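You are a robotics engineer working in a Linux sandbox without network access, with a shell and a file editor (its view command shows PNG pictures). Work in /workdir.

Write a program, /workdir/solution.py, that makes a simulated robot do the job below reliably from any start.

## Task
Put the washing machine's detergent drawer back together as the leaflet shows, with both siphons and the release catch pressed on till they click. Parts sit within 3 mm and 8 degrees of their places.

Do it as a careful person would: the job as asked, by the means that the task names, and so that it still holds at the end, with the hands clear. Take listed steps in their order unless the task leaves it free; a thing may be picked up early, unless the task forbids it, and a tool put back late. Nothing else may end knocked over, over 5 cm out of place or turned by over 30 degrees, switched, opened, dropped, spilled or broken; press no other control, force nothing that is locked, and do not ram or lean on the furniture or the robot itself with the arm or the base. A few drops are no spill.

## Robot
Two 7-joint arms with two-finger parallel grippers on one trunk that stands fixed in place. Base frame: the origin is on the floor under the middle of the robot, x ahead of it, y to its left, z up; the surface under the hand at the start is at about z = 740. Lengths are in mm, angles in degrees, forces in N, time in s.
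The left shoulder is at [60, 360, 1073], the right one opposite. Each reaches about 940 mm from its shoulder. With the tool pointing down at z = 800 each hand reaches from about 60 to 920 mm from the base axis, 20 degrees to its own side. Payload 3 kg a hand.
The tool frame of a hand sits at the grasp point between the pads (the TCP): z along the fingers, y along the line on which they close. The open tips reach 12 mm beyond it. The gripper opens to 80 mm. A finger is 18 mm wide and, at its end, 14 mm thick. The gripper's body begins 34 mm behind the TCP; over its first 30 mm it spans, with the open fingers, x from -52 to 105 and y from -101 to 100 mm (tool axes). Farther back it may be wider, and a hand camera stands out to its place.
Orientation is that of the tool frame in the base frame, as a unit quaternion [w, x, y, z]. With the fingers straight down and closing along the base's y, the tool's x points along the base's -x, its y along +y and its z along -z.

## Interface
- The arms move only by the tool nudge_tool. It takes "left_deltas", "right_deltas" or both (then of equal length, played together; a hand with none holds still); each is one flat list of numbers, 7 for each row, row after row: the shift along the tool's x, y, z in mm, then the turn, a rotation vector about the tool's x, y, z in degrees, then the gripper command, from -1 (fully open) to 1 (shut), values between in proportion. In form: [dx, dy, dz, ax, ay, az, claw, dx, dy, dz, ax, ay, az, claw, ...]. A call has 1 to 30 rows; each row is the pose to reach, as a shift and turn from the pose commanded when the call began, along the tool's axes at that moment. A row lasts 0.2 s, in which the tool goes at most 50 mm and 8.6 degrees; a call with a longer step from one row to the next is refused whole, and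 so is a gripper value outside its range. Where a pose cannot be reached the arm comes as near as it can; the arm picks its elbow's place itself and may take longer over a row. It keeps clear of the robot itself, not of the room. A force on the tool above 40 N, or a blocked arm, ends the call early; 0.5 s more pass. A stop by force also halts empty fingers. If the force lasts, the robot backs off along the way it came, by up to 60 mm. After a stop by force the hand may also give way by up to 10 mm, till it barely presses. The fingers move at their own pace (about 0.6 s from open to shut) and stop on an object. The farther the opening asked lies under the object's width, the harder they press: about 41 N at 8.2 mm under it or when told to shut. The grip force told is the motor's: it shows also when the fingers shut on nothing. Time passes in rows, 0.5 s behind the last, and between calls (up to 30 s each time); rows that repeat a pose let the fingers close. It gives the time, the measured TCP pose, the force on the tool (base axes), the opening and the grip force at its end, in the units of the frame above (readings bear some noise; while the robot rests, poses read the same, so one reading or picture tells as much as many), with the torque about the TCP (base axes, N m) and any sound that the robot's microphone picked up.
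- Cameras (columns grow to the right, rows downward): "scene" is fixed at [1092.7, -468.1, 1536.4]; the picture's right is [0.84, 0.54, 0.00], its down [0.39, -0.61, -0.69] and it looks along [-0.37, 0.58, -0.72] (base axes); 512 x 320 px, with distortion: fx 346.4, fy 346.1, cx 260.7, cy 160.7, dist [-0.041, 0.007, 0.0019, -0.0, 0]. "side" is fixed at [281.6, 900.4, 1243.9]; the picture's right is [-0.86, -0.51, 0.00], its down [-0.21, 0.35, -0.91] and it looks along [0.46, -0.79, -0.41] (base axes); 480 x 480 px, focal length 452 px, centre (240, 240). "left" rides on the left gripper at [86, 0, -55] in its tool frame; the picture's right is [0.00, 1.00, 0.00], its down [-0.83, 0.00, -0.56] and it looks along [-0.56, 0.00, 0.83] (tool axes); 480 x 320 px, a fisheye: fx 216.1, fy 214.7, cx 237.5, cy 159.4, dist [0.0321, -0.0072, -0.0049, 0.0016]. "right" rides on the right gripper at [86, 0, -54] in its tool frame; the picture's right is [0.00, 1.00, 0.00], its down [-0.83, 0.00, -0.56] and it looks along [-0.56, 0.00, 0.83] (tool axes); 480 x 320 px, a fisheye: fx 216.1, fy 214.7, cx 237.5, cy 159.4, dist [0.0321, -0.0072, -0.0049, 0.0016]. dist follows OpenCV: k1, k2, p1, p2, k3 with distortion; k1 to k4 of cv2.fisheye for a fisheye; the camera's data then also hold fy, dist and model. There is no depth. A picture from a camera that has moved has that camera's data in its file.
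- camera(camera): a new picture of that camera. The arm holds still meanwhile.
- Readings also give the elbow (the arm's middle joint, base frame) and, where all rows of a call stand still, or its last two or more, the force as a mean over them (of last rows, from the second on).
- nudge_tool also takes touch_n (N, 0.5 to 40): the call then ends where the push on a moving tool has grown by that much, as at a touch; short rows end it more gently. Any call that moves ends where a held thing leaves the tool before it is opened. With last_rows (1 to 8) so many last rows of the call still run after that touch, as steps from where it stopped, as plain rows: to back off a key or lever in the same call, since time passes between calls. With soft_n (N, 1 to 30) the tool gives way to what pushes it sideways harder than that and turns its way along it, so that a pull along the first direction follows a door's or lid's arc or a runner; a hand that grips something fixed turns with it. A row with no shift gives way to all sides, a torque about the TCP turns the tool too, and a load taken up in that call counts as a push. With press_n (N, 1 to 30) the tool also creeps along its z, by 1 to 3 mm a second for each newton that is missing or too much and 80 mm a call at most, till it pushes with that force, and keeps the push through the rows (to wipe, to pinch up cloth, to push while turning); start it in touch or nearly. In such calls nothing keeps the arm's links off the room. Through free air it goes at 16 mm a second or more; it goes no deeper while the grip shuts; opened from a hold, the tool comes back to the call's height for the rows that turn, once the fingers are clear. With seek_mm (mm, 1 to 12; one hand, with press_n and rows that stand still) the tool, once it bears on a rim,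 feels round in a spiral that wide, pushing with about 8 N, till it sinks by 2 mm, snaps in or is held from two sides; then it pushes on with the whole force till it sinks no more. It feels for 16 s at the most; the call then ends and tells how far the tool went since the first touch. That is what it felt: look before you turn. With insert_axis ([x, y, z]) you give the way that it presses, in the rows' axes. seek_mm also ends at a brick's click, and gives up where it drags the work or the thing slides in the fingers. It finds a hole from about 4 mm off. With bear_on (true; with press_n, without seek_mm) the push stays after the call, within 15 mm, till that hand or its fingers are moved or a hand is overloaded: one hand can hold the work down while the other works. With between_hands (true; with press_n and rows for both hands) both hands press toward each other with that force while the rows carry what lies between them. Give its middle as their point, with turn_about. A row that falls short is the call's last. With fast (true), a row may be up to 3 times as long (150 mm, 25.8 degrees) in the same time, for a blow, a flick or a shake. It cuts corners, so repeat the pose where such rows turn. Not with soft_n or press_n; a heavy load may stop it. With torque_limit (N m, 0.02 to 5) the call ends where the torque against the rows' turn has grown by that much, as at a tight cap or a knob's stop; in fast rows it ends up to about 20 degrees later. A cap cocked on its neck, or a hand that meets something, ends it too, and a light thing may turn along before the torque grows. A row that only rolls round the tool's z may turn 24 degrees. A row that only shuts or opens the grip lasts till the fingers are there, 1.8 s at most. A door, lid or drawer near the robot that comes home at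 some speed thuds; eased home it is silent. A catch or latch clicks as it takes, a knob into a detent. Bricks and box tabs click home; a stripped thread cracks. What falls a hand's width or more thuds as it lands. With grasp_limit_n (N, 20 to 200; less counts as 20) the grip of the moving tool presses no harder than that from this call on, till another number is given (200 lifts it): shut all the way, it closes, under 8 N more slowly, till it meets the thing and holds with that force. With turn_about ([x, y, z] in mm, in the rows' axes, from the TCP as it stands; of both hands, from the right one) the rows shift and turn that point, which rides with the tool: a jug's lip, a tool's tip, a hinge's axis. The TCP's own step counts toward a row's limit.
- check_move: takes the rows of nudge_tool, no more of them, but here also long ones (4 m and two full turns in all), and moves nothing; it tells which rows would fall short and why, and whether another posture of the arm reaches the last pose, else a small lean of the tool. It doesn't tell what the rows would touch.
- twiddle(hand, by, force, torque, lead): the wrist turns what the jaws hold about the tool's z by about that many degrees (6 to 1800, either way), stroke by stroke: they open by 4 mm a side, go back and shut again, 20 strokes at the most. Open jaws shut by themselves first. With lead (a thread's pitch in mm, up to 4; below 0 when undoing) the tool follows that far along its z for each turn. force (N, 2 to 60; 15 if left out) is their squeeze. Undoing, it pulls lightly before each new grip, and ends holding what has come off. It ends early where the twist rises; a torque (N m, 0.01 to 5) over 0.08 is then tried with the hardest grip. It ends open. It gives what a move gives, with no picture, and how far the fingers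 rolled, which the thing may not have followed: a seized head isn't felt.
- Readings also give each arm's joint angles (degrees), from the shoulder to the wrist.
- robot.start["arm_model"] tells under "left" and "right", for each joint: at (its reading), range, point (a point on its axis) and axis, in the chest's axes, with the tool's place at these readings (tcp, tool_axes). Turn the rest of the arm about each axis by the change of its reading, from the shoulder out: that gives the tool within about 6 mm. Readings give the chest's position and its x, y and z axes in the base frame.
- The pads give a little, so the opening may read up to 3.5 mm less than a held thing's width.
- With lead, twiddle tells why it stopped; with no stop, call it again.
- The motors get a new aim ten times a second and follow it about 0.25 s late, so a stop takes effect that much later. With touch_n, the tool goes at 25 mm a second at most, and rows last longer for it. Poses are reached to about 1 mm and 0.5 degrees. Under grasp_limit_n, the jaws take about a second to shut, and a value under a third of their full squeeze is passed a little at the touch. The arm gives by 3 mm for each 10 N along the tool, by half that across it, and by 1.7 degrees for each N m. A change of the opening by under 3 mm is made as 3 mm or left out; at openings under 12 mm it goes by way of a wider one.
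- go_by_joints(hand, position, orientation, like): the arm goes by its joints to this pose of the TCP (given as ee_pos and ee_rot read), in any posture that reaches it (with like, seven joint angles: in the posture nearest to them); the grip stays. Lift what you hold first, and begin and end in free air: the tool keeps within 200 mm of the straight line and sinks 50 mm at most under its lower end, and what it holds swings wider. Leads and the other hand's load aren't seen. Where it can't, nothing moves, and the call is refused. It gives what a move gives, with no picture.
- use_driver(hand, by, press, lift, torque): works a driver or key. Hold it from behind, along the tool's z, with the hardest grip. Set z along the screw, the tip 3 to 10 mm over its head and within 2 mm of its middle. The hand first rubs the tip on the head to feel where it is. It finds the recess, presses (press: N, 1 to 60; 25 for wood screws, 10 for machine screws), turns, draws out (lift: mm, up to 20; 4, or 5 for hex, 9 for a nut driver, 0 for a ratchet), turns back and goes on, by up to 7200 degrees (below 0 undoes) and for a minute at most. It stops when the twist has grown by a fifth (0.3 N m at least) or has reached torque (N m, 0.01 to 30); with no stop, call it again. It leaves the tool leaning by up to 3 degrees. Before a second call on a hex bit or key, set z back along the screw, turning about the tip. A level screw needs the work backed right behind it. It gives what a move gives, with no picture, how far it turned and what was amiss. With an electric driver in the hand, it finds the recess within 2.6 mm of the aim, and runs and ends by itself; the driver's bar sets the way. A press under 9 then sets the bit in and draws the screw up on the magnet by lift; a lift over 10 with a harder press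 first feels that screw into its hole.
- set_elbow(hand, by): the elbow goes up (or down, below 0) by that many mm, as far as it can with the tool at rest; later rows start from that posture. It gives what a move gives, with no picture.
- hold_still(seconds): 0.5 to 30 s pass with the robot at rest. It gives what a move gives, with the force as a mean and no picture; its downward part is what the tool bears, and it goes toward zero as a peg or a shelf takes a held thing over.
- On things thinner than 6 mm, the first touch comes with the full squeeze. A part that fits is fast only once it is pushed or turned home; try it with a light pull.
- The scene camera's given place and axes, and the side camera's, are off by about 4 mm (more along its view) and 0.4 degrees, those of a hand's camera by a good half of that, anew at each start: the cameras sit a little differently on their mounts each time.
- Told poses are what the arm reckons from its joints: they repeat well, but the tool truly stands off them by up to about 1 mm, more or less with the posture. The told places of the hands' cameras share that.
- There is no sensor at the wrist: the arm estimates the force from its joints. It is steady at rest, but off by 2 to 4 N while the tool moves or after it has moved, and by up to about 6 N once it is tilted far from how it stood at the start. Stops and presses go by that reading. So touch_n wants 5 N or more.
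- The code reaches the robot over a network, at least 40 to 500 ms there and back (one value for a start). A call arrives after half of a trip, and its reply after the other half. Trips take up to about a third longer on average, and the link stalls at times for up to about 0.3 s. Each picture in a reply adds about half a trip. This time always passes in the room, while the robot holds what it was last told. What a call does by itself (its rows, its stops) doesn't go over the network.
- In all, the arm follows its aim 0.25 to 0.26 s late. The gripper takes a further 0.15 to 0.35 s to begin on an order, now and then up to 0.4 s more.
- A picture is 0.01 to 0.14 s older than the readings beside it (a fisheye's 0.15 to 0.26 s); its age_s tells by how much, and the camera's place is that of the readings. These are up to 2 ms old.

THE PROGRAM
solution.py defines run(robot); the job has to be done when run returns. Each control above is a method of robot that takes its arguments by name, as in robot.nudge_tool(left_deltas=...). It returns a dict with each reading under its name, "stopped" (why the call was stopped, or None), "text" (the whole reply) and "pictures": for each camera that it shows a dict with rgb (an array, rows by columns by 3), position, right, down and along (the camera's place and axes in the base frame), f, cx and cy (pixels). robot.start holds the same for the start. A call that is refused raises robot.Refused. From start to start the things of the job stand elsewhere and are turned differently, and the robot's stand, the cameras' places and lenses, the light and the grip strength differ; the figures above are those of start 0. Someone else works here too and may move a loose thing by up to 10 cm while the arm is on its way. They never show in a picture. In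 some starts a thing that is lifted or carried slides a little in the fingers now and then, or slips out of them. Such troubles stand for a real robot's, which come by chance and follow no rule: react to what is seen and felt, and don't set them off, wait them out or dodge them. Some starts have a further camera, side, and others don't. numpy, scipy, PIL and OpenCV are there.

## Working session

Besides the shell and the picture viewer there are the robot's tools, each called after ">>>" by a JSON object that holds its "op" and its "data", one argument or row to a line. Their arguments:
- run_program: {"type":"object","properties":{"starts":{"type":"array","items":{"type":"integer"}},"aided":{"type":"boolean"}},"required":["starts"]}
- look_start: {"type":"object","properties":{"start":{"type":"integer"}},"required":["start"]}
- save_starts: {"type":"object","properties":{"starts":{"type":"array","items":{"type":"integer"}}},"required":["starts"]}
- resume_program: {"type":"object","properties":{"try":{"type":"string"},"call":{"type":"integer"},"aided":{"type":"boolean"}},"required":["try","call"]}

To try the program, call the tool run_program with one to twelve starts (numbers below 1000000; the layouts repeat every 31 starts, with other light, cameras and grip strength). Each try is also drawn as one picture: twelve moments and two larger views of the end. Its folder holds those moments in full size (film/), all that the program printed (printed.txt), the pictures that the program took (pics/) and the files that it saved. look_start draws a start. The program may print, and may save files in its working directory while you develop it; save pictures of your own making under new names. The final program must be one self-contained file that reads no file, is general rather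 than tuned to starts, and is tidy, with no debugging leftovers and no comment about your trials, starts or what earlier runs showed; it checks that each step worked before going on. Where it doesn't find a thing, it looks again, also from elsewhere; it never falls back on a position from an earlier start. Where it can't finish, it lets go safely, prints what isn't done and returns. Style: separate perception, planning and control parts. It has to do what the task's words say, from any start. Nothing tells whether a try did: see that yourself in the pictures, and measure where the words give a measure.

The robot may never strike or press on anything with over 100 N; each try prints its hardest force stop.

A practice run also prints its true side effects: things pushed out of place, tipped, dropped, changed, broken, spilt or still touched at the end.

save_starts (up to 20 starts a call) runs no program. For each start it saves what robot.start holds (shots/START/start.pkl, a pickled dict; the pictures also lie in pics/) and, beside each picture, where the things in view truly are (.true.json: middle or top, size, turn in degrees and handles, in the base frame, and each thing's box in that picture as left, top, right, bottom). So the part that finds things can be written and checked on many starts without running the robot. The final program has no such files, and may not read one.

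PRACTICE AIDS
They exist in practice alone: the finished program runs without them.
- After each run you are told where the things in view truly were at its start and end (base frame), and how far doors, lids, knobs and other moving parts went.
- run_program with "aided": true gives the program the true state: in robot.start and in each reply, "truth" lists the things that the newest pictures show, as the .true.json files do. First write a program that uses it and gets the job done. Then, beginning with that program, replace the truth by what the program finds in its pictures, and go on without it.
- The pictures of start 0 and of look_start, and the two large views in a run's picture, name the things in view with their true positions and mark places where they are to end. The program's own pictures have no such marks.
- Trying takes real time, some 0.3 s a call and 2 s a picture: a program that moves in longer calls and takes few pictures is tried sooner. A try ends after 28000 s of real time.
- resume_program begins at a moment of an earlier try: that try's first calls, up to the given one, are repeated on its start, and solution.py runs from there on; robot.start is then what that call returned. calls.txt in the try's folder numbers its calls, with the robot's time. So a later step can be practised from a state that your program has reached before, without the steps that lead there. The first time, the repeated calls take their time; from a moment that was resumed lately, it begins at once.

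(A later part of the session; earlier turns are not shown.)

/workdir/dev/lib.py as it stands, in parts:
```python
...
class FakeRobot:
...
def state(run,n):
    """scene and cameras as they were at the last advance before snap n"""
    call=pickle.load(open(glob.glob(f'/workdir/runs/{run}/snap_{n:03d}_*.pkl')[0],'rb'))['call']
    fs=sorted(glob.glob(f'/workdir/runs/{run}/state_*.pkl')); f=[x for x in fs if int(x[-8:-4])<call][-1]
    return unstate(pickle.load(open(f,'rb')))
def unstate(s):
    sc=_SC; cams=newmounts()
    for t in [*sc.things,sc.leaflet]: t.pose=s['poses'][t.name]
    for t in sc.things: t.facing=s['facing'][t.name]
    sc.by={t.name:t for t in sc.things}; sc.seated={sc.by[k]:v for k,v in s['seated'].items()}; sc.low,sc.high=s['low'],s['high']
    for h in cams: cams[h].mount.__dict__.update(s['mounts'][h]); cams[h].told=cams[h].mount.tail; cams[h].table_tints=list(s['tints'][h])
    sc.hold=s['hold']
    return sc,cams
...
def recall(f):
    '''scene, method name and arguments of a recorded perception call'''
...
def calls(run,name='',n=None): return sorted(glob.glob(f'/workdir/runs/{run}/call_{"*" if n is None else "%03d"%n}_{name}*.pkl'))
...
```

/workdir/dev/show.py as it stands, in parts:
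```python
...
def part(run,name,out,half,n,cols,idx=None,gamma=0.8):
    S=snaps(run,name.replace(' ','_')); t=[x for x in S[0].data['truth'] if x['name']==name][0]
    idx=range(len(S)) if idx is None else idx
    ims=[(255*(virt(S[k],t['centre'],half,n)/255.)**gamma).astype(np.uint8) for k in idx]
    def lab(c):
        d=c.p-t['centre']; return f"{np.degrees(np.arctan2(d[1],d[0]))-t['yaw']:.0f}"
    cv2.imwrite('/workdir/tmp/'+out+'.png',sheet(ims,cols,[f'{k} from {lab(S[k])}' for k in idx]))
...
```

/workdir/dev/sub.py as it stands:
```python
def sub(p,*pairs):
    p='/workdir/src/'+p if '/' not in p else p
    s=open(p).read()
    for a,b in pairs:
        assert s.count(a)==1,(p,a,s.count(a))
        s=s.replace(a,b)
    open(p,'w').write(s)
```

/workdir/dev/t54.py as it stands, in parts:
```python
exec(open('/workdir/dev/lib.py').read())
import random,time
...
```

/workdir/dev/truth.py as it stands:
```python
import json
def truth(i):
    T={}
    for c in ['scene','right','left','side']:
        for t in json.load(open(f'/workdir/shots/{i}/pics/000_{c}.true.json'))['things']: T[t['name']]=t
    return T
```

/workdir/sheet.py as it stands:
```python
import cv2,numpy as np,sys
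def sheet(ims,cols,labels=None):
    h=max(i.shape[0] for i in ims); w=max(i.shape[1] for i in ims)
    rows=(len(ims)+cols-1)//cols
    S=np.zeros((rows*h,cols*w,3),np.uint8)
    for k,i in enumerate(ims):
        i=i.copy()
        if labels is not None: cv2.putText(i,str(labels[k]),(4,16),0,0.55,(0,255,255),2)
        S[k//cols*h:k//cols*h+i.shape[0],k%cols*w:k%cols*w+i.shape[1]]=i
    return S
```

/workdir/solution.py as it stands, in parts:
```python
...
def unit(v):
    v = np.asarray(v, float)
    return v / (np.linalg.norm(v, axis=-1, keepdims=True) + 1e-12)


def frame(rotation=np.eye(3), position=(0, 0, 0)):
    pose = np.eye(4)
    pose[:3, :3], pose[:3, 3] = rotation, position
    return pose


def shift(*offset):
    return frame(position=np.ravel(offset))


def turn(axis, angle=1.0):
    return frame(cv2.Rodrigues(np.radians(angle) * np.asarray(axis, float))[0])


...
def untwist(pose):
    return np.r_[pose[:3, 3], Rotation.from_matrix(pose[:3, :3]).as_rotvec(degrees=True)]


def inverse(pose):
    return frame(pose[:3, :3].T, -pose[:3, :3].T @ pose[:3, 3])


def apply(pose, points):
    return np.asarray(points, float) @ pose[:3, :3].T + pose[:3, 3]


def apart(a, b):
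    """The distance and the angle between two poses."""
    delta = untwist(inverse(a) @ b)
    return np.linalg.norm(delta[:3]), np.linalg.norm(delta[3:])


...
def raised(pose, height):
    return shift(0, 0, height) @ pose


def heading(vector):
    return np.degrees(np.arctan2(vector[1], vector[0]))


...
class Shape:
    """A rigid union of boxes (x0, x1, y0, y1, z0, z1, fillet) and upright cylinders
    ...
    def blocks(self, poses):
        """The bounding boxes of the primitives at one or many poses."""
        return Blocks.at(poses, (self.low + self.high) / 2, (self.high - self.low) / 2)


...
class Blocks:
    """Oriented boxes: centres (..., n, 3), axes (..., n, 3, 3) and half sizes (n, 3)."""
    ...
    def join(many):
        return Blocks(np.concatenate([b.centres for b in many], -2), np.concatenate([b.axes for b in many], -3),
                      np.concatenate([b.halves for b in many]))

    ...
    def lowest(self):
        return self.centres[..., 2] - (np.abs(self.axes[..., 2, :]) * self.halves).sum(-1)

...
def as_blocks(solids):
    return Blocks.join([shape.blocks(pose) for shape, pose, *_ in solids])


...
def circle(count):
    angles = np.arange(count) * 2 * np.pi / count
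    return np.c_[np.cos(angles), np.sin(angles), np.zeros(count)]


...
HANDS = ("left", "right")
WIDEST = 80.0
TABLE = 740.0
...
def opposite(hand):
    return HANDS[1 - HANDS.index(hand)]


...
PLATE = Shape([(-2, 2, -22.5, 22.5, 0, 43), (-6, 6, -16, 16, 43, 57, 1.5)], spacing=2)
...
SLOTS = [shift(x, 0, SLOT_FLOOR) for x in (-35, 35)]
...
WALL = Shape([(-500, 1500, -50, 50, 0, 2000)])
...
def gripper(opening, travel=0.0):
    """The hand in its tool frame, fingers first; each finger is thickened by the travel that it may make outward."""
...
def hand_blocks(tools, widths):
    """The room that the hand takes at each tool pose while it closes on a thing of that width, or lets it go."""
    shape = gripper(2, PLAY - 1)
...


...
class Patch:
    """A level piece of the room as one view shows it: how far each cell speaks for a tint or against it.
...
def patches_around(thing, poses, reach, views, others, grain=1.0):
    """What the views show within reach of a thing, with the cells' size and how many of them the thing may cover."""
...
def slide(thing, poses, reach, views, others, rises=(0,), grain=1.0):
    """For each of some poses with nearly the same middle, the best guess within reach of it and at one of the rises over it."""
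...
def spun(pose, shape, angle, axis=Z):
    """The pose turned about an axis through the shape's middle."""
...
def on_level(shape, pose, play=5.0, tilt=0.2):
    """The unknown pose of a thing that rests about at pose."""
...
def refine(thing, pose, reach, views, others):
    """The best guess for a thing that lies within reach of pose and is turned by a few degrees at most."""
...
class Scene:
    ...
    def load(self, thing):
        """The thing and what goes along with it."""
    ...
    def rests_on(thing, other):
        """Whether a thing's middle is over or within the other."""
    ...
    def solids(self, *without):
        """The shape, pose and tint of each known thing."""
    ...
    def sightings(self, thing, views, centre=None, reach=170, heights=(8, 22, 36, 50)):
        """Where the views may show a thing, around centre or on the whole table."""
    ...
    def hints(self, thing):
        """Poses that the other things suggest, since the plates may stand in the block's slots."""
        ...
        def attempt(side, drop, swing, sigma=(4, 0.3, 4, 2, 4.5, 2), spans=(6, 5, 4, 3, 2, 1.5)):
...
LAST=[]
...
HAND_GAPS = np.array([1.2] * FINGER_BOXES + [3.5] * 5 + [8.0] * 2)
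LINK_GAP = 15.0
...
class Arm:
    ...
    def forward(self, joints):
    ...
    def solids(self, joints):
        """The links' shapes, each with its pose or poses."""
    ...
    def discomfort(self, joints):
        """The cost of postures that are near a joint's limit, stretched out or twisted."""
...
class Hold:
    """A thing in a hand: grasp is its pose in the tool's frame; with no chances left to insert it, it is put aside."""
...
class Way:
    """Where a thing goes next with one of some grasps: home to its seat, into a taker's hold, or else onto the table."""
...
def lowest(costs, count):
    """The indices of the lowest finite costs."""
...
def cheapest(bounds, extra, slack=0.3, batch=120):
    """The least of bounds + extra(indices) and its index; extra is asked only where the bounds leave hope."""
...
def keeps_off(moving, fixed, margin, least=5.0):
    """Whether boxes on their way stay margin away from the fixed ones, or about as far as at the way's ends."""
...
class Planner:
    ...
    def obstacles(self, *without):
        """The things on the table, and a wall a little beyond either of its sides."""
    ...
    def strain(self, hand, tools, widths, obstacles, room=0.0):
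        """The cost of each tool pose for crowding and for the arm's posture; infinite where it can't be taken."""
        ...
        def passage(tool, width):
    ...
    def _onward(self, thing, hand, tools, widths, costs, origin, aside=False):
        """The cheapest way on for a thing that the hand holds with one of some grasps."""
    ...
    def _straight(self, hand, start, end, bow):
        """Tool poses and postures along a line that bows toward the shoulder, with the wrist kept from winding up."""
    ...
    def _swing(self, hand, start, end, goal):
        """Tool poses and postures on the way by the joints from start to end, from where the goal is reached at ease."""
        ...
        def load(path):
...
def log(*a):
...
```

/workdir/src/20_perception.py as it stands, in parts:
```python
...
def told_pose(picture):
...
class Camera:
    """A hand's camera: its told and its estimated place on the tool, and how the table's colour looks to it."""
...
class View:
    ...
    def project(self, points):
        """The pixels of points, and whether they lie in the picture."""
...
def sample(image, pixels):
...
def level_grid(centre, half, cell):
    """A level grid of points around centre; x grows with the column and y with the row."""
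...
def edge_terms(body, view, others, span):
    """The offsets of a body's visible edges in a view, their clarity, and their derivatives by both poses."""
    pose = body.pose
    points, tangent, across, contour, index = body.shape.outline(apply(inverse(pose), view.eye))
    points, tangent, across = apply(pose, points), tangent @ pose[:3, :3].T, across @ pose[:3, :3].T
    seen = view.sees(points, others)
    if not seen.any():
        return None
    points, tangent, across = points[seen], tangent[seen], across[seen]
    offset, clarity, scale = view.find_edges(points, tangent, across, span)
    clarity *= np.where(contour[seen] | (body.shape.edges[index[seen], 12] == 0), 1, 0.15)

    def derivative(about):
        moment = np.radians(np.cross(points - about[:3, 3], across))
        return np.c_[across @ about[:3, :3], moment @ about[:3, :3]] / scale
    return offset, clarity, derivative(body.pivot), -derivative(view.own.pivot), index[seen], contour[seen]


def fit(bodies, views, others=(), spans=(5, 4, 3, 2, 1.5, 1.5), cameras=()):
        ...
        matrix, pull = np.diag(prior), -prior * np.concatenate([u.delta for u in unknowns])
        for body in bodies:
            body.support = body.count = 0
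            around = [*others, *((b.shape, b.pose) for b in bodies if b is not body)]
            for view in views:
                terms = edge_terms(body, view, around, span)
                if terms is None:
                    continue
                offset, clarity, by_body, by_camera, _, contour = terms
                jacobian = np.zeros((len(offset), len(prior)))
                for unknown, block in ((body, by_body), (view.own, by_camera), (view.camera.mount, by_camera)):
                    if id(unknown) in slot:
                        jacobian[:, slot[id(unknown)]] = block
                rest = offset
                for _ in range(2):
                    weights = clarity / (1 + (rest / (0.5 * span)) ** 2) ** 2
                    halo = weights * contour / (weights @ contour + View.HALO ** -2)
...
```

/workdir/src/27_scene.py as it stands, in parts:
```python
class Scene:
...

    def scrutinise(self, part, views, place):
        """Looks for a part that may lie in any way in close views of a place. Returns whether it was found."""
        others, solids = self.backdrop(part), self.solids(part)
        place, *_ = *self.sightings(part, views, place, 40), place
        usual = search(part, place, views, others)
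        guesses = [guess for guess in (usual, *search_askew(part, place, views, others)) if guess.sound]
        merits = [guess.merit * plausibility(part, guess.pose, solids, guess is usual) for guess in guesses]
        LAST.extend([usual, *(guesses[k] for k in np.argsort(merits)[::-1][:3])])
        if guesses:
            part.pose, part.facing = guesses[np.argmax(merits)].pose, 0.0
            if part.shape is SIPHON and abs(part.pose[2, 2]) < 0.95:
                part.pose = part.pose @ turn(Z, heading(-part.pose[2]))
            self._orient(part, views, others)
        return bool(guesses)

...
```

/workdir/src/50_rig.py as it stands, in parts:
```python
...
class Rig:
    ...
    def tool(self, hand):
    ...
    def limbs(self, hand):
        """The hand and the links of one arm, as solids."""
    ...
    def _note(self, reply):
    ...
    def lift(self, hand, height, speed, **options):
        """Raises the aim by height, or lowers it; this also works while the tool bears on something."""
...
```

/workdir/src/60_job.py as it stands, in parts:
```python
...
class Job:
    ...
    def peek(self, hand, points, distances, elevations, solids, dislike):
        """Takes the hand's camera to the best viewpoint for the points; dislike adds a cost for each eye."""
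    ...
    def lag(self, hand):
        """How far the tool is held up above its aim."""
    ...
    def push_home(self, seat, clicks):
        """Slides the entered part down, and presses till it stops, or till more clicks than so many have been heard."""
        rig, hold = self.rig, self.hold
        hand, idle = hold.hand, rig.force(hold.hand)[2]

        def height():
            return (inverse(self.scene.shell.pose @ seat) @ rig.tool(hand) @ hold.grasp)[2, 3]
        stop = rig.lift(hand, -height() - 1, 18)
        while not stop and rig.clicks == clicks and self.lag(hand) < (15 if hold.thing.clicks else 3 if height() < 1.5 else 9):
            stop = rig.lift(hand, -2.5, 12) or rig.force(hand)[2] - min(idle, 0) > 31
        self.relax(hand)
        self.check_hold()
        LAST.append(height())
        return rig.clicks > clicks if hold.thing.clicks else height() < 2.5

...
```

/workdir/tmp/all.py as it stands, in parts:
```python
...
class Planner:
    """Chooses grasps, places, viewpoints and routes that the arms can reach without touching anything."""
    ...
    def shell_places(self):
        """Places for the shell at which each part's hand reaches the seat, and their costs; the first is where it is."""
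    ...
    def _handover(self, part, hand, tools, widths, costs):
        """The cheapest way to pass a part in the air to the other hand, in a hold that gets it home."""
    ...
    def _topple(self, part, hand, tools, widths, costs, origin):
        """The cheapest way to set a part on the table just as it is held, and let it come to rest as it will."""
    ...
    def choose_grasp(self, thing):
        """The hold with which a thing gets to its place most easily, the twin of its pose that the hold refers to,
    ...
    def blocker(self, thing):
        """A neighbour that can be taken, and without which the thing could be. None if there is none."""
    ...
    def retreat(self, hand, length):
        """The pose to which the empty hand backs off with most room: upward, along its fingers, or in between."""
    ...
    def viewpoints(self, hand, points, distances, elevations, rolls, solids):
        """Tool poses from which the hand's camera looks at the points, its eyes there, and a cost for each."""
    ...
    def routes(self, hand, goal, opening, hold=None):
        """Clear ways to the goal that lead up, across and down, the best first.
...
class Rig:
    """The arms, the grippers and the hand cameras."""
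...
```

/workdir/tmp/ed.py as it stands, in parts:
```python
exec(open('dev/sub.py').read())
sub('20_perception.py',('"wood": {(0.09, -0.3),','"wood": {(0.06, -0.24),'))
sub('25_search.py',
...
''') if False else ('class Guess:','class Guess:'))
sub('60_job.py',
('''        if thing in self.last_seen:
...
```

```bash
cd /workdir && python -m black --version 2>&1 | head -1; python -m pyflakes --version 2>&1 | head -1; awk 'length>120 && !/LAST/{print substr(FILENAME,5,2)":"FNR":"$0}' src/[0-9]*.py
```

```text
python3.13: No module named black
python3.13: No module named pyflakes
00:126:            rims = (r, z0, 1, -Z, 0), (r - fillet, z1 - fillet, 1, Z, fillet), (below, z0, 0, -Z, 0), (above, z1, 0, Z, 0)
10:23:    return [(x + dx - 1.9, x + dx + 1.9, y + dy - 2.5, y + dy + 2.5, 3, 38.5) for dx in (-4.7, 4.7) for dy in (-20.5, 20.5)]
10:91:        """All ways to lay the pads on the pinches (point, closing axis, width, cost) that keep the hand off the shape."""
10:112:    def __init__(self, name, shape, tint, downs=(-Z,), fold=1, pinches=(), seat=None, entry=0.0, clicks=False, stands=True,
20:96:            self._shares = {name: sum(shares[shade] for shade in own).astype(np.uint8) for name, own in self.TINTS.items()}
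20:112:        pixels = self.centre + self.focal * local[..., :2] * (angle * np.polyval(self.lens, angle ** 2) / radius)[..., None]
25:59:    patches = [Patch(view, thing.tint, apply(poses[0], shape.middle), (half + np.ceil(reach / cell)) * cell, cell, others)
25:65:    """For each of some poses with nearly the same middle, the best guess within reach of it and at one of the rises over it."""
25:67:    parallaxes = [[np.round((patch.eye - patch.centre)[1::-1] / (patch.eye[2] - patch.centre[2] - rise) * rise / cell).astype(int)
25:72:        maps = [cv2.matchTemplate(patch.value * patch.weight, mask, cv2.TM_CCORR) for patch, mask in zip(patches, masks)]
25:73:        evidence = np.array([sum((np.roll(*pair, (0, 1)) for pair in zip(maps, row)), np.zeros((1, 1))) for row in parallaxes])
25:96:    return level_grid(centre, half, cell), sum(p.value * p.weight for p in patches) / (sum(p.weight for p in patches) + 0.1)
25:110:    """A few places between the corners low and high, at those heights, where the views agree best on the thing's tint."""
25:114:    votes = np.array([cv2.GaussianBlur(np.maximum(level, -0.1), (0, 0), 0.25 * thing.shape.radius / cell) for level in votes])
25:179:    rings = np.array([sample(view.lab, view.project(apply(pose, centres + r * circle(16)))[0])[..., 0] for r in (3.5, 6, 7.5)])
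25:198:        found = slide(thing, [spun(pose, shape, a) for a in np.arange(0, span, 12)], 0.6 * shape.radius + 8, views, others)
25:203:    return max((refine(thing, pose, 0.1 * shape.radius + 3, views, others) for pose in poses), key=lambda guess: guess.merit)
25:214:        if len(starts) < 14 and not any(apart(guess.pose @ twin, start)[1] < 28 for start in starts for twin in thing.twins):
25:219:            pose = max(slide(thing, poses, 8, views, others, rises=(0, -2, 2, -4, 4)), key=lambda guess: guess.evidence).pose
25:225:    """A factor that is low where a thing would stick in the table or in other solids, or lie unusually without a support."""
27:6:        self.things = [self.shell, *sorted([*self.parts, self.block], key=lambda t: (t.tint in ("pale", "wood"), -t.shape.radius))]
27:35:        floor = Shape([(x - 150, x, right, left, -1, 0), (x - 150, 1200, right - 150, right, -1, 0), (x - 150, 1200, left, left + 150, -1, 0)])
27:82:        return [self.block.pose @ slot for slot in SLOTS] if thing.shape is PLATE and self.block.pose is not None else []
27:146:        """Measures how a thing sits in the hand from its own camera's view and, given a second view, where the shell is.
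27:166:        best, slid = max((attempt(side, drop, swing) for side, swing in starts for drop in range(-3, 16, 3)), key=lambda pair: pair[0])
27:187:        starts = [on_level(part.shape, raised(shell.pose @ seat, height), 1, 1) for height in np.arange(0, part.entry + 3, 3.5)]
30:65:        """Joint angles for tool poses, relaxed or near the seeds, and which poses they reach with a margin to their limits."""
30:88:        return limits + (np.maximum(65 - joints[:, 3], 0) / 22) ** 2 + (joints[:, 2] / 70) ** 2 + (joints[:, 4] / 100) ** 2
40:13:    """Where a thing goes next with one of some grasps: home to its seat, into a taker's hold, or else onto the table."""
40:25:    free[free] = (hand_blocks(tools[free], np.broadcast_to(widths, len(tools))[free]).lowest() > TABLE + HAND_GAPS).all(1)
40:74:                   for lean, slew in (*((a, 0) for a in (0, -12, 12, -22, 22)), *((0, a) for a in (-12, 12, -24, 24, -36, 36))))
40:88:        walls = [(WALL, shift(0, edge + np.sign(edge) * (115 + WALL.size[1] / 2), 0)) for edge in (self.scene.low[1], self.scene.high[1])]
40:105:            reached &= Blocks.join([links, gripper(WIDEST).blocks(tools[index])]).gaps(self.parked[opposite(hand)]).min(1) > 35
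40:106:            costs[index] = np.where(reached, arm.discomfort(joints) + 1.5 * np.exp(-gaps[index] / HAND_GAPS).max(1), np.inf)
40:113:        """The cost of each of a thing's grasps, from above, while it is at pose, and the twin of that pose which gives it."""
40:129:        """Places for the shell at which each part's hand reaches the seat, and their costs; the first is where it is."""
40:131:        steps = np.array(list(itertools.product(np.arange(460, 761, 20), np.arange(-200, 201, 20), np.arange(-90, 91, 15))))
40:174:        """Poses on the table at which the hand may put a part down, and the cost of getting it from each to its seat."""
40:209:        gaps = np.array([taking.gaps(passage(tools[[k]], widths[k])[0], 12).min(1) for k in mine]).reshape(len(mine), -1)
40:220:            poses = self.MEETINGS @ inverse(frame(np.c_[side, across, np.cross(side, across)], (left + right)[:3, 3] / 2))
40:224:                way = Way(totals.min(), k, poses[totals.argmin()], taker=Hold(other, part, inverse(takes[j]), grasps.widths[best[j]]))
40:235:            totals = self.strain(hand, placed, widths[k], obstacles) + np.repeat(merits, len(angles)) + costs[k] + self.TOPPLE
40:248:            cost, index = cheapest(bounds, lambda chunk: weight * self.strain(hand, placed[chunk], each[chunk], obstacles))
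40:294:        loose = [other for other in (*scene.parts, scene.shell) if other not in (thing, *scene.seated) and other.pose is not None]
40:295:        for other in sorted(loose, key=lambda other: (other is scene.shell, np.linalg.norm(other.middle - thing.middle))):
40:296:            if np.linalg.norm(other.middle - thing.middle) < other.shape.radius + 180 and not scene.rests_on(thing, other):
40:312:        way = self._onward(hold.thing, hold.hand, inverse(hold.grasp)[None], np.array([hold.width]), np.zeros(1), origin, aside)
40:322:        rooms = [gripper(self.rig.asked[hand]).blocks(path).gaps(obstacles, 2.5).min(1).clip(max=2.5).sum() for path in paths]
40:331:            camera = shift(target) @ turn(Z, azimuth) @ turn(X, -90 - elevation) @ turn(Z, 180 + roll) @ shift(0, 0, -distance)
40:346:        winding = np.unwrap(heading(np.array([start, *arm.forward(np.linspace(first, last, 24)), end])[:, :3, 1].T), period=360)
40:350:        path = np.array([frame((turn(Z, s * spin) @ turn(lean, s) @ start)[:3, :3], start[:3, 3] + s * way) for s in shares])
40:356:        """Tool poses and postures on the way by the joints from start to end, from where the goal is reached at ease."""
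40:366:        Each is given as the tool poses on the way across and, if the arm is to go by its joints, the posture at its end."""
40:368:        things, other = self.obstacles(*(self.scene.load(hold.thing) if hold else [])), as_blocks(self.rig.limbs(opposite(hand)))
40:374:        bows = (0, 100, -100) if heavy else (0, None, 100) if distance < 150 and angle < 50 else (None, 0, 100, -100, 200)
40:377:            path, joints, reached = self._swing(hand, first, last, goal) if bow is None else self._straight(hand, first, last, bow)
40:384:            if keeps_off(load(whole), other, 25, 0) and keeps_off(links, things, LINK_GAP) and keeps_off(links, other, 10, -10):
50:12:        self.cameras = {hand: Camera(inverse(self.tool(hand)) @ told_pose(robot.start["pictures"][hand])) for hand in HANDS}
50:44:            rows = list(itertools.takewhile(lambda row: np.linalg.norm(row[3:]) < 160, (untwist(back @ p) for p in poses[:30])))
50:93:            stop = self._note(self.robot.go_by_joints(hand=hand, position=goal[:3, 3].tolist(), orientation=[w, x, y, z],
60:3:    return np.all(np.less(apart(pose @ shift(thing.shape.middle), thing.pose @ shift(thing.shape.middle)), (distance, angle)))
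60:115:                      lambda eyes: sum(7 * (unit(eyes - place) @ unit(view.eye - place)).clip(0) ** 6 for view in views))
60:150:        places = [*scene.sightings(thing, views, centre), *(apply(pose, thing.shape.middle) for pose in scene.hints(thing))]
60:169:            self.peek(hand, part.middle + part.shape.radius * circle(4) / 2, (170, 210, 270), (30, 42, 56, 70), self.scene.solids(part),
60:318:        while not stop and rig.clicks == clicks and self.lag(hand) < (15 if hold.thing.clicks else 3 if height() < 1.5 else 9):
```

```bash
cd /workdir && rm -rf src_bak_ctx6 && cp -r src src_bak_ctx6 && cat > dev/rewrap.py <<'EOF'
import glob,re
T=r'''
@00:126
            rims = ((r, z0, 1, -Z, 0), (r - fillet, z1 - fillet, 1, Z, fillet),
                    (below, z0, 0, -Z, 0), (above, z1, 0, Z, 0))
@10:23
    return [(x + dx - 1.9, x + dx + 1.9, y + dy - 2.5, y + dy + 2.5, 3, 38.5)
            for dx in (-4.7, 4.7) for dy in (-20.5, 20.5)]
@10:91
        """All ways to lay the pads on the pinches (point, closing axis, width, cost) with the hand off the shape."""
@10:112-113
    def __init__(self, name, shape, tint, downs=(-Z,), fold=1, pinches=(), seat=None, entry=0.0,
                 clicks=False, stands=True, reversal=None):
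@20:96
            self._shares = {name: sum(shares[shade] for shade in own).astype(np.uint8)
                            for name, own in self.TINTS.items()}
@20:112
        bent = angle * np.polyval(self.lens, angle ** 2)
        pixels = self.centre + self.focal * local[..., :2] * (bent / radius)[..., None]
@25:59-60
    middle, extent = apply(poses[0], shape.middle), (half + np.ceil(reach / cell)) * cell
    patches = [Patch(view, thing.tint, middle, extent, cell, others)
               for view in views if view.project(corners)[1].any()]
@25:65-68
    """For each of some poses with about the same middle, the best guess within reach and at one of the rises."""
    patches, cell, size = patches_around(thing, poses, reach, views, others, grain)
    sights = [patch.eye - patch.centre for patch in patches]
    parallaxes = [[np.round(sight[1::-1] / (sight[2] - rise) * rise / cell).astype(int) for sight in sights]
                  for rise in rises]
@25:72-73
        maps = [cv2.matchTemplate(patch.value * patch.weight, mask, cv2.TM_CCORR)
                for patch, mask in zip(patches, masks)]
        evidence = np.array([sum((np.roll(*pair, (0, 1)) for pair in zip(maps, row)), np.zeros((1, 1)))
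                             for row in parallaxes])
@25:96
    votes = sum(patch.value * patch.weight for patch in patches) / (sum(patch.weight for patch in patches) + 0.1)
    return level_grid(centre, half, cell), votes
@25:110
    """A few places between the corners low and high, at those heights, where the views agree on the thing's tint."""
@25:114
    blur = 0.25 * thing.shape.radius / cell
    votes = np.array([cv2.GaussianBlur(np.maximum(level, -0.1), (0, 0), blur) for level in votes])
@25:179
    rings = np.array([sample(view.lab, view.project(apply(pose, centres + radius * circle(16)))[0])[..., 0]
                      for radius in (3.5, 6, 7.5)])
@25:198
        poses = [spun(pose, shape, angle) for angle in np.arange(0, span, 12)]
        found = slide(thing, poses, 0.6 * shape.radius + 8, views, others)
@25:203
    guesses = [refine(thing, pose, 0.1 * shape.radius + 3, views, others) for pose in poses]
    return max(guesses, key=lambda guess: guess.merit)
@25:214
        twins = guess.pose @ np.array(thing.twins)
        if len(starts) < 14 and not any(apart(twin, start)[1] < 28 for start in starts for twin in twins):
@25:219
            found = slide(thing, poses, 8, views, others, rises=(0, -2, 2, -4, 4))
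            pose = max(found, key=lambda guess: guess.evidence).pose
@25:225
    """A factor that is low where a thing would stick in the table or other solids, or lie askew without support."""
@27:6
        # The order of the search: distinct tints before faint ones, and large things before small ones.
        others = sorted([*self.parts, self.block], key=lambda t: (t.tint in ("pale", "wood"), -t.shape.radius))
        self.things = [self.shell, *others]
@27:35
        floor = Shape([(x - 150, x, right, left, -1, 0), (x - 150, 1200, right - 150, right, -1, 0),
                       (x - 150, 1200, left, left + 150, -1, 0)])
@27:82
        if thing.shape is PLATE and self.block.pose is not None:
            return [self.block.pose @ slot for slot in SLOTS]
        return []
@27:146
        """Measures how a thing sits in the hand from the hand's view and, given a second view, where the shell is.
@27:166
        attempts = [attempt(side, drop, swing) for side, swing in starts for drop in range(-3, 16, 3)]
        best, slid = max(attempts, key=lambda pair: pair[0])
@27:187
        starts = [on_level(part.shape, raised(shell.pose @ seat, height), 1, 1)
                  for height in np.arange(0, part.entry + 3, 3.5)]
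@30:65
        """Joint angles for tool poses, relaxed or near the seeds, and which poses they reach within their limits."""
@30:88
        stretch = (np.maximum(65 - joints[:, 3], 0) / 22) ** 2
        return limits + stretch + (joints[:, 2] / 70) ** 2 + (joints[:, 4] / 100) ** 2
@40:13
    """Where a thing goes next with one of some grasps: home to its seat, into a taker's hold, or onto the table."""
@40:25
    widths = np.broadcast_to(widths, len(tools))
    free[free] = (hand_blocks(tools[free], widths[free]).lowest() > TABLE + HAND_GAPS).all(1)
@40:73-74
    SKEWS = sorted((2 * abs(offset) + 0.6 * abs(lean) + 0.4 * abs(slew), offset, lean, slew)
                   for offset in (0, -4, 4) for lean in (0, -12, 12, -22, 22)
                   for slew in (0, -12, 12, -24, 24, -36, 36) if lean * slew == 0)
@40:88
        walls = [(WALL, shift(0, edge + np.sign(edge) * (115 + WALL.size[1] / 2), 0))
                 for edge in (self.scene.low[1], self.scene.high[1])]
@40:105-106
            whole = Blocks.join([links, gripper(WIDEST).blocks(tools[index])])
            reached &= whole.gaps(self.parked[opposite(hand)]).min(1) > 35
            crowding = 1.5 * np.exp(-gaps[index] / HAND_GAPS).max(1)
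            costs[index] = np.where(reached, arm.discomfort(joints) + crowding, np.inf)
@40:113
        """The cost of each of a thing's grasps, from above, at pose, and the twin of that pose which gives it."""
@40:129
        """Places for the shell at which each part's hand reaches the seat, and their costs; first where it is."""
@40:131
        steps = np.array(list(itertools.product(range(460, 761, 20), range(-200, 201, 20), range(-90, 91, 15))))
@40:174
        """Poses on the table at which the hand may put a part down, and the cost of getting it home from each."""
@40:209
        gaps = [taking.gaps(passage(tools[[k]], widths[k])[0], 12).min(1) for k in mine]
        gaps = np.reshape(gaps, (len(mine), len(takes)))
@40:220
            meeting = frame(np.c_[side, across, np.cross(side, across)], (left + right)[:3, 3] / 2)
            poses = self.MEETINGS @ inverse(meeting)
@40:224
                taker = Hold(other, part, inverse(takes[j]), grasps.widths[best[j]])
                way = Way(totals.min(), k, poses[totals.argmin()], taker=taker)
@40:235
            totals = self.strain(hand, placed, widths[k], obstacles) + np.repeat(merits, len(angles))
            totals += costs[k] + self.TOPPLE
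@40:248
            cost, index = cheapest(bounds, lambda some: weight * self.strain(hand, placed[some], each[some], obstacles))
@40:294-296
        distances = {other: np.linalg.norm(other.middle - thing.middle) for other in (*scene.parts, scene.shell)
                     if other not in (thing, *scene.seated) and other.pose is not None}
        for other in sorted(distances, key=lambda other: (other is scene.shell, distances[other])):
            if distances[other] < other.shape.radius + 180 and not scene.rests_on(thing, other):
@40:312
        tools, widths = inverse(hold.grasp)[None], np.array([hold.width])
        way = self._onward(hold.thing, hold.hand, tools, widths, np.zeros(1), origin, aside)
@40:322
        shape = gripper(self.rig.asked[hand])
        rooms = [shape.blocks(path).gaps(obstacles, 2.5).min(1).clip(max=2.5).sum() for path in paths]
@40:331
            bearing = turn(Z, azimuth) @ turn(X, -90 - elevation) @ turn(Z, 180 + roll)
            camera = shift(target) @ bearing @ shift(0, 0, -distance)
@40:346
        by_joints = np.array([start, *arm.forward(np.linspace(first, last, 24)), end])
        winding = np.unwrap(heading(by_joints[:, :3, 1].T), period=360)
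@40:350
        path = np.array([turn(Z, share * spin) @ turn(lean, share) @ start for share in shares])
        path[:, :3, 3] = start[:3, 3] + shares[:, None] * way
@40:356
        """Tool poses and postures on the way by the joints from start to end, whence the goal is reached at ease."""
@40:366
        Each is given as the tool poses on the way across and, if the arm goes by its joints, the last posture."""
@40:368
        things = self.obstacles(*(self.scene.load(hold.thing) if hold else []))
        other = as_blocks(self.rig.limbs(opposite(hand)))
@40:374
        near = distance < 150 and angle < 50
        bows = (0, 100, -100) if heavy else (0, None, 100) if near else (None, 0, 100, -100, 200)
@40:377
            if bow is None:
                path, joints, reached = self._swing(hand, first, last, goal)
            else:
                path, joints, reached = self._straight(hand, first, last, bow)
@40:384
            if (keeps_off(load(whole), other, 25, 0) and keeps_off(links, things, LINK_GAP)
                    and keeps_off(links, other, 10, -10)):
@50:12
        self.cameras = {hand: Camera(inverse(self.tool(hand)) @ told_pose(robot.start["pictures"][hand]))
                        for hand in HANDS}
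@50:44
            rows = (untwist(back @ pose) for pose in poses[:30])
            rows = list(itertools.takewhile(lambda row: np.linalg.norm(row[3:]) < 160, rows))
@50:93-96
            stop = self._note(self.robot.go_by_joints(hand=hand, position=goal[:3, 3].tolist(),
                                                      orientation=[w, x, y, z], like=joints.tolist()))
        except self.robot.Refused:
@60:3
    middle = shift(thing.shape.middle)
    return np.all(np.less(apart(pose @ middle, thing.pose @ middle), (distance, angle)))
@60:113-115
        def sameness(eyes):
            return sum(7 * (unit(eyes - place) @ unit(view.eye - place)).clip(0) ** 6 for view in views)
        for _ in range(count):
            self.peek(hand, place + radius * circle(6), distances, elevations, self.scene.solids(), sameness)
@60:150
        places = scene.sightings(thing, views, centre)
        places += [apply(pose, thing.shape.middle) for pose in scene.hints(thing)]
@60:168-169
            axis, points = part.pose[:3, 2], part.middle + part.shape.radius * circle(4) / 2
            self.peek(hand, points, (170, 210, 270), (30, 42, 56, 70), self.scene.solids(part),
@60:318
        while not stop and rig.clicks == clicks and self.lag(hand) < most_lag():
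'''
E={}
for blk in T.split('\n@')[1:]:
    head,*body=blk.rstrip('\n').split('\n'); f,r=head.split(':'); a,*b=map(int,r.split('-'))
    E.setdefault(f,[]).append((a,(b or [a])[0],body))
for f,es in E.items():
    p=glob.glob(f'/workdir/src/{f}_*.py')[0]; L=open(p).read().split('\n')
    for a,b,body in sorted(es,reverse=True): L[a-1:b]=body
    open(p,'w').write('\n'.join(L))
EOF
python dev/rewrap.py && python - <<'E'
exec(open('dev/sub.py').read())
sub('60_job.py',('''        stop = rig.lift(hand, -height() - 1, 18)
''','''
        def most_lag():
            return 15 if hold.thing.clicks else 3 if height() < 1.5 else 9
        stop = rig.lift(hand, -height() - 1, 18)
'''))
sub('20_perception.py',
("-derivative(view.own.pivot), index[seen], contour[seen]","-derivative(view.own.pivot), contour[seen]"),
("offset, clarity, by_body, by_camera, _, contour = terms","offset, clarity, by_body, by_camera, contour = terms"),
('''    """The offsets of a body's visible edges in a view, their clarity, and their derivatives by both poses."""''',
 '''    """The offsets of a body's visible edges in a view, their clarity, their derivatives by the body's pose
    and by the view's, and which of them are contours."""'''))
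E
cat > final.sh <<'E'
#!/bin/bash
cd /workdir; python - <<'P'
import glob
parts=[''.join(l for l in open(f) if 'LAST' not in l).strip('\n') for f in sorted(glob.glob('src/[0-9]*.py'))]
open('tmp/final.py','w').write('\n\n\n'.join(parts)+'\n')
P
cd tmp; python -c "exec(open('final.py').read())" && echo built; awk 'length>120{print "long "FNR}' final.py; wc -l final.py
[ "$1" = go ] && cp final.py ../solution.py
E
chmod +x final.sh; ./final.sh; diff src_bak_ctx6/60_job.py src/60_job.py | head -70; diff src_bak_ctx6/50_rig.py src/50_rig.py | tail -14
```

```text
built
2100 final.py
3c3,4
<     return np.all(np.less(apart(pose @ shift(thing.shape.middle), thing.pose @ shift(thing.shape.middle)), (distance, angle)))
---
>     middle = shift(thing.shape.middle)
>     return np.all(np.less(apart(pose @ middle, thing.pose @ middle), (distance, angle)))
112a114,115
>         def sameness(eyes):
>             return sum(7 * (unit(eyes - place) @ unit(view.eye - place)).clip(0) ** 6 for view in views)
114,115c117
<             self.peek(hand, place + radius * circle(6), distances, elevations, self.scene.solids(),
<                       lambda eyes: sum(7 * (unit(eyes - place) @ unit(view.eye - place)).clip(0) ** 6 for view in views))
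---
>             self.peek(hand, place + radius * circle(6), distances, elevations, self.scene.solids(), sameness)
150c152,153
<         places = [*scene.sightings(thing, views, centre), *(apply(pose, thing.shape.middle) for pose in scene.hints(thing))]
---
>         places = scene.sightings(thing, views, centre)
>         places += [apply(pose, thing.shape.middle) for pose in scene.hints(thing)]
168,169c171,172
<             axis = part.pose[:3, 2]
<             self.peek(hand, part.middle + part.shape.radius * circle(4) / 2, (170, 210, 270), (30, 42, 56, 70), self.scene.solids(part),
---
>             axis, points = part.pose[:3, 2], part.middle + part.shape.radius * circle(4) / 2
>             self.peek(hand, points, (170, 210, 270), (30, 42, 56, 70), self.scene.solids(part),
316a320,322
> 
>         def most_lag():
>             return 15 if hold.thing.clicks else 3 if height() < 1.5 else 9
318c324
<         while not stop and rig.clicks == clicks and self.lag(hand) < (15 if hold.thing.clicks else 3 if height() < 1.5 else 9):
---
>         while not stop and rig.clicks == clicks and self.lag(hand) < most_lag():
44c45,46
<             rows = list(itertools.takewhile(lambda row: np.linalg.norm(row[3:]) < 160, (untwist(back @ p) for p in poses[:30])))
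---
>             rows = (untwist(back @ pose) for pose in poses[:30])
>             rows = list(itertools.takewhile(lambda row: np.linalg.norm(row[3:]) < 160, rows))
93,96c95,97
<             stop = self._note(self.robot.go_by_joints(hand=hand, position=goal[:3, 3].tolist(), orientation=[w, x, y, z],
<                                                       like=joints.tolist()))
<         except self.robot.Refused as refusal:
<             LAST.append(refusal)
---
>             stop = self._note(self.robot.go_by_joints(hand=hand, position=goal[:3, 3].tolist(),
>                                                       orientation=[w, x, y, z], like=joints.tolist()))
>         except self.robot.Refused:
```

```bash
cd /workdir && cat > dev/t55.py <<'E'
import sys
exec(open('/workdir/dev/lib.py').read().replace("/workdir/src/","/workdir/"+sys.argv[1]+"/"))
def h(x):
    if x is None: return None
    return round(float(np.abs(np.asarray(x,float)).sum()),3)
run='020_start150'
for name,k in (('locate',3),('scrutinise',0),('gauge',5),('misfit',2),('track',4),('doubts',2)):
    sc,n,a=recall(calls(run,name)[k]); r=getattr(sc,n)(*a); print(name,h(r),h([t.pose for t in sc.things if t.pose is not None]))
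for f in sorted(glob.glob(f'runs/{run}/state_*.pkl'))[::4]:
    sc,cams=unstate(pickle.load(open(f,'rb'))); rig=Rig(FakeRobot(150)); pl=Planner(rig,sc); t=sc.due
    if t.pose is None or sc.hold: continue
    c=pl.choose_grasp(t); hold=c[0]; goal=raised(c[1]@inverse(hold.grasp),45)
    rs=list(itertools.islice(pl.routes(hold.hand,goal,50),14))
    w=pl._handover(t,hold.hand,t.grasps.tools[:200],t.grasps.widths[:200],t.grasps.costs[:200]); w2=pl._topple(t,hold.hand,t.grasps.tools[:20],t.grasps.widths[:20],t.grasps.costs[:20],t.middle)
    b=pl.blocker(t)
    print(t.name,h(hold.grasp),[h(r[0]) for r in rs][-3:],h(pl.shell_places()[1]),h(w.pose),h(w2.pose),b and b.name,h(pl.retreat('left',45)),h(np.nan_to_num(pl.viewpoints('left',t.middle+circle(4),(200,),(50,),(0,30),[])[2],posinf=0)))
print(h(Planner.SKEWS),len(Planner.SKEWS))
E
python dev/t55.py src_bak_ctx6 > tmp/o1.txt 2>&1; python dev/t55.py src > tmp/o2.txt 2>&1; diff tmp/o1.txt tmp/o2.txt && echo same; cut -c1-150 tmp/o2.txt
```

```text
same
locate 1.0 6382.826
scrutinise 1.0 14615.232
gauge 1.0 16371.335
misfit 0.545 15704.338
track 1.0 16745.648
doubts 0.0 13078.864
blue siphon 25.729 [32621.522, 31021.697, 31276.697] 82.003 1515.002 1890.732 cover 1787.104 94.095
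green siphon 29.0 [34102.463, 30917.217, 29412.094] 45.812 1515.044 1630.732 basket 1787.104 0.0
release catch 38.053 [54263.207, 52742.045, 51263.382] 28.309 1536.75 1640.932 sieve 1787.104 0.0
basket 54.5 [38281.786, 36804.205, 35301.624] 21.62 None 1624.0 shell 1787.104 0.0
1195.2 33
```

```bash
cd /workdir && ./final.sh go; grep -c "LAST\|log(\|pickle\|open(" solution.py
```

```text
built
2100 final.py
1
```

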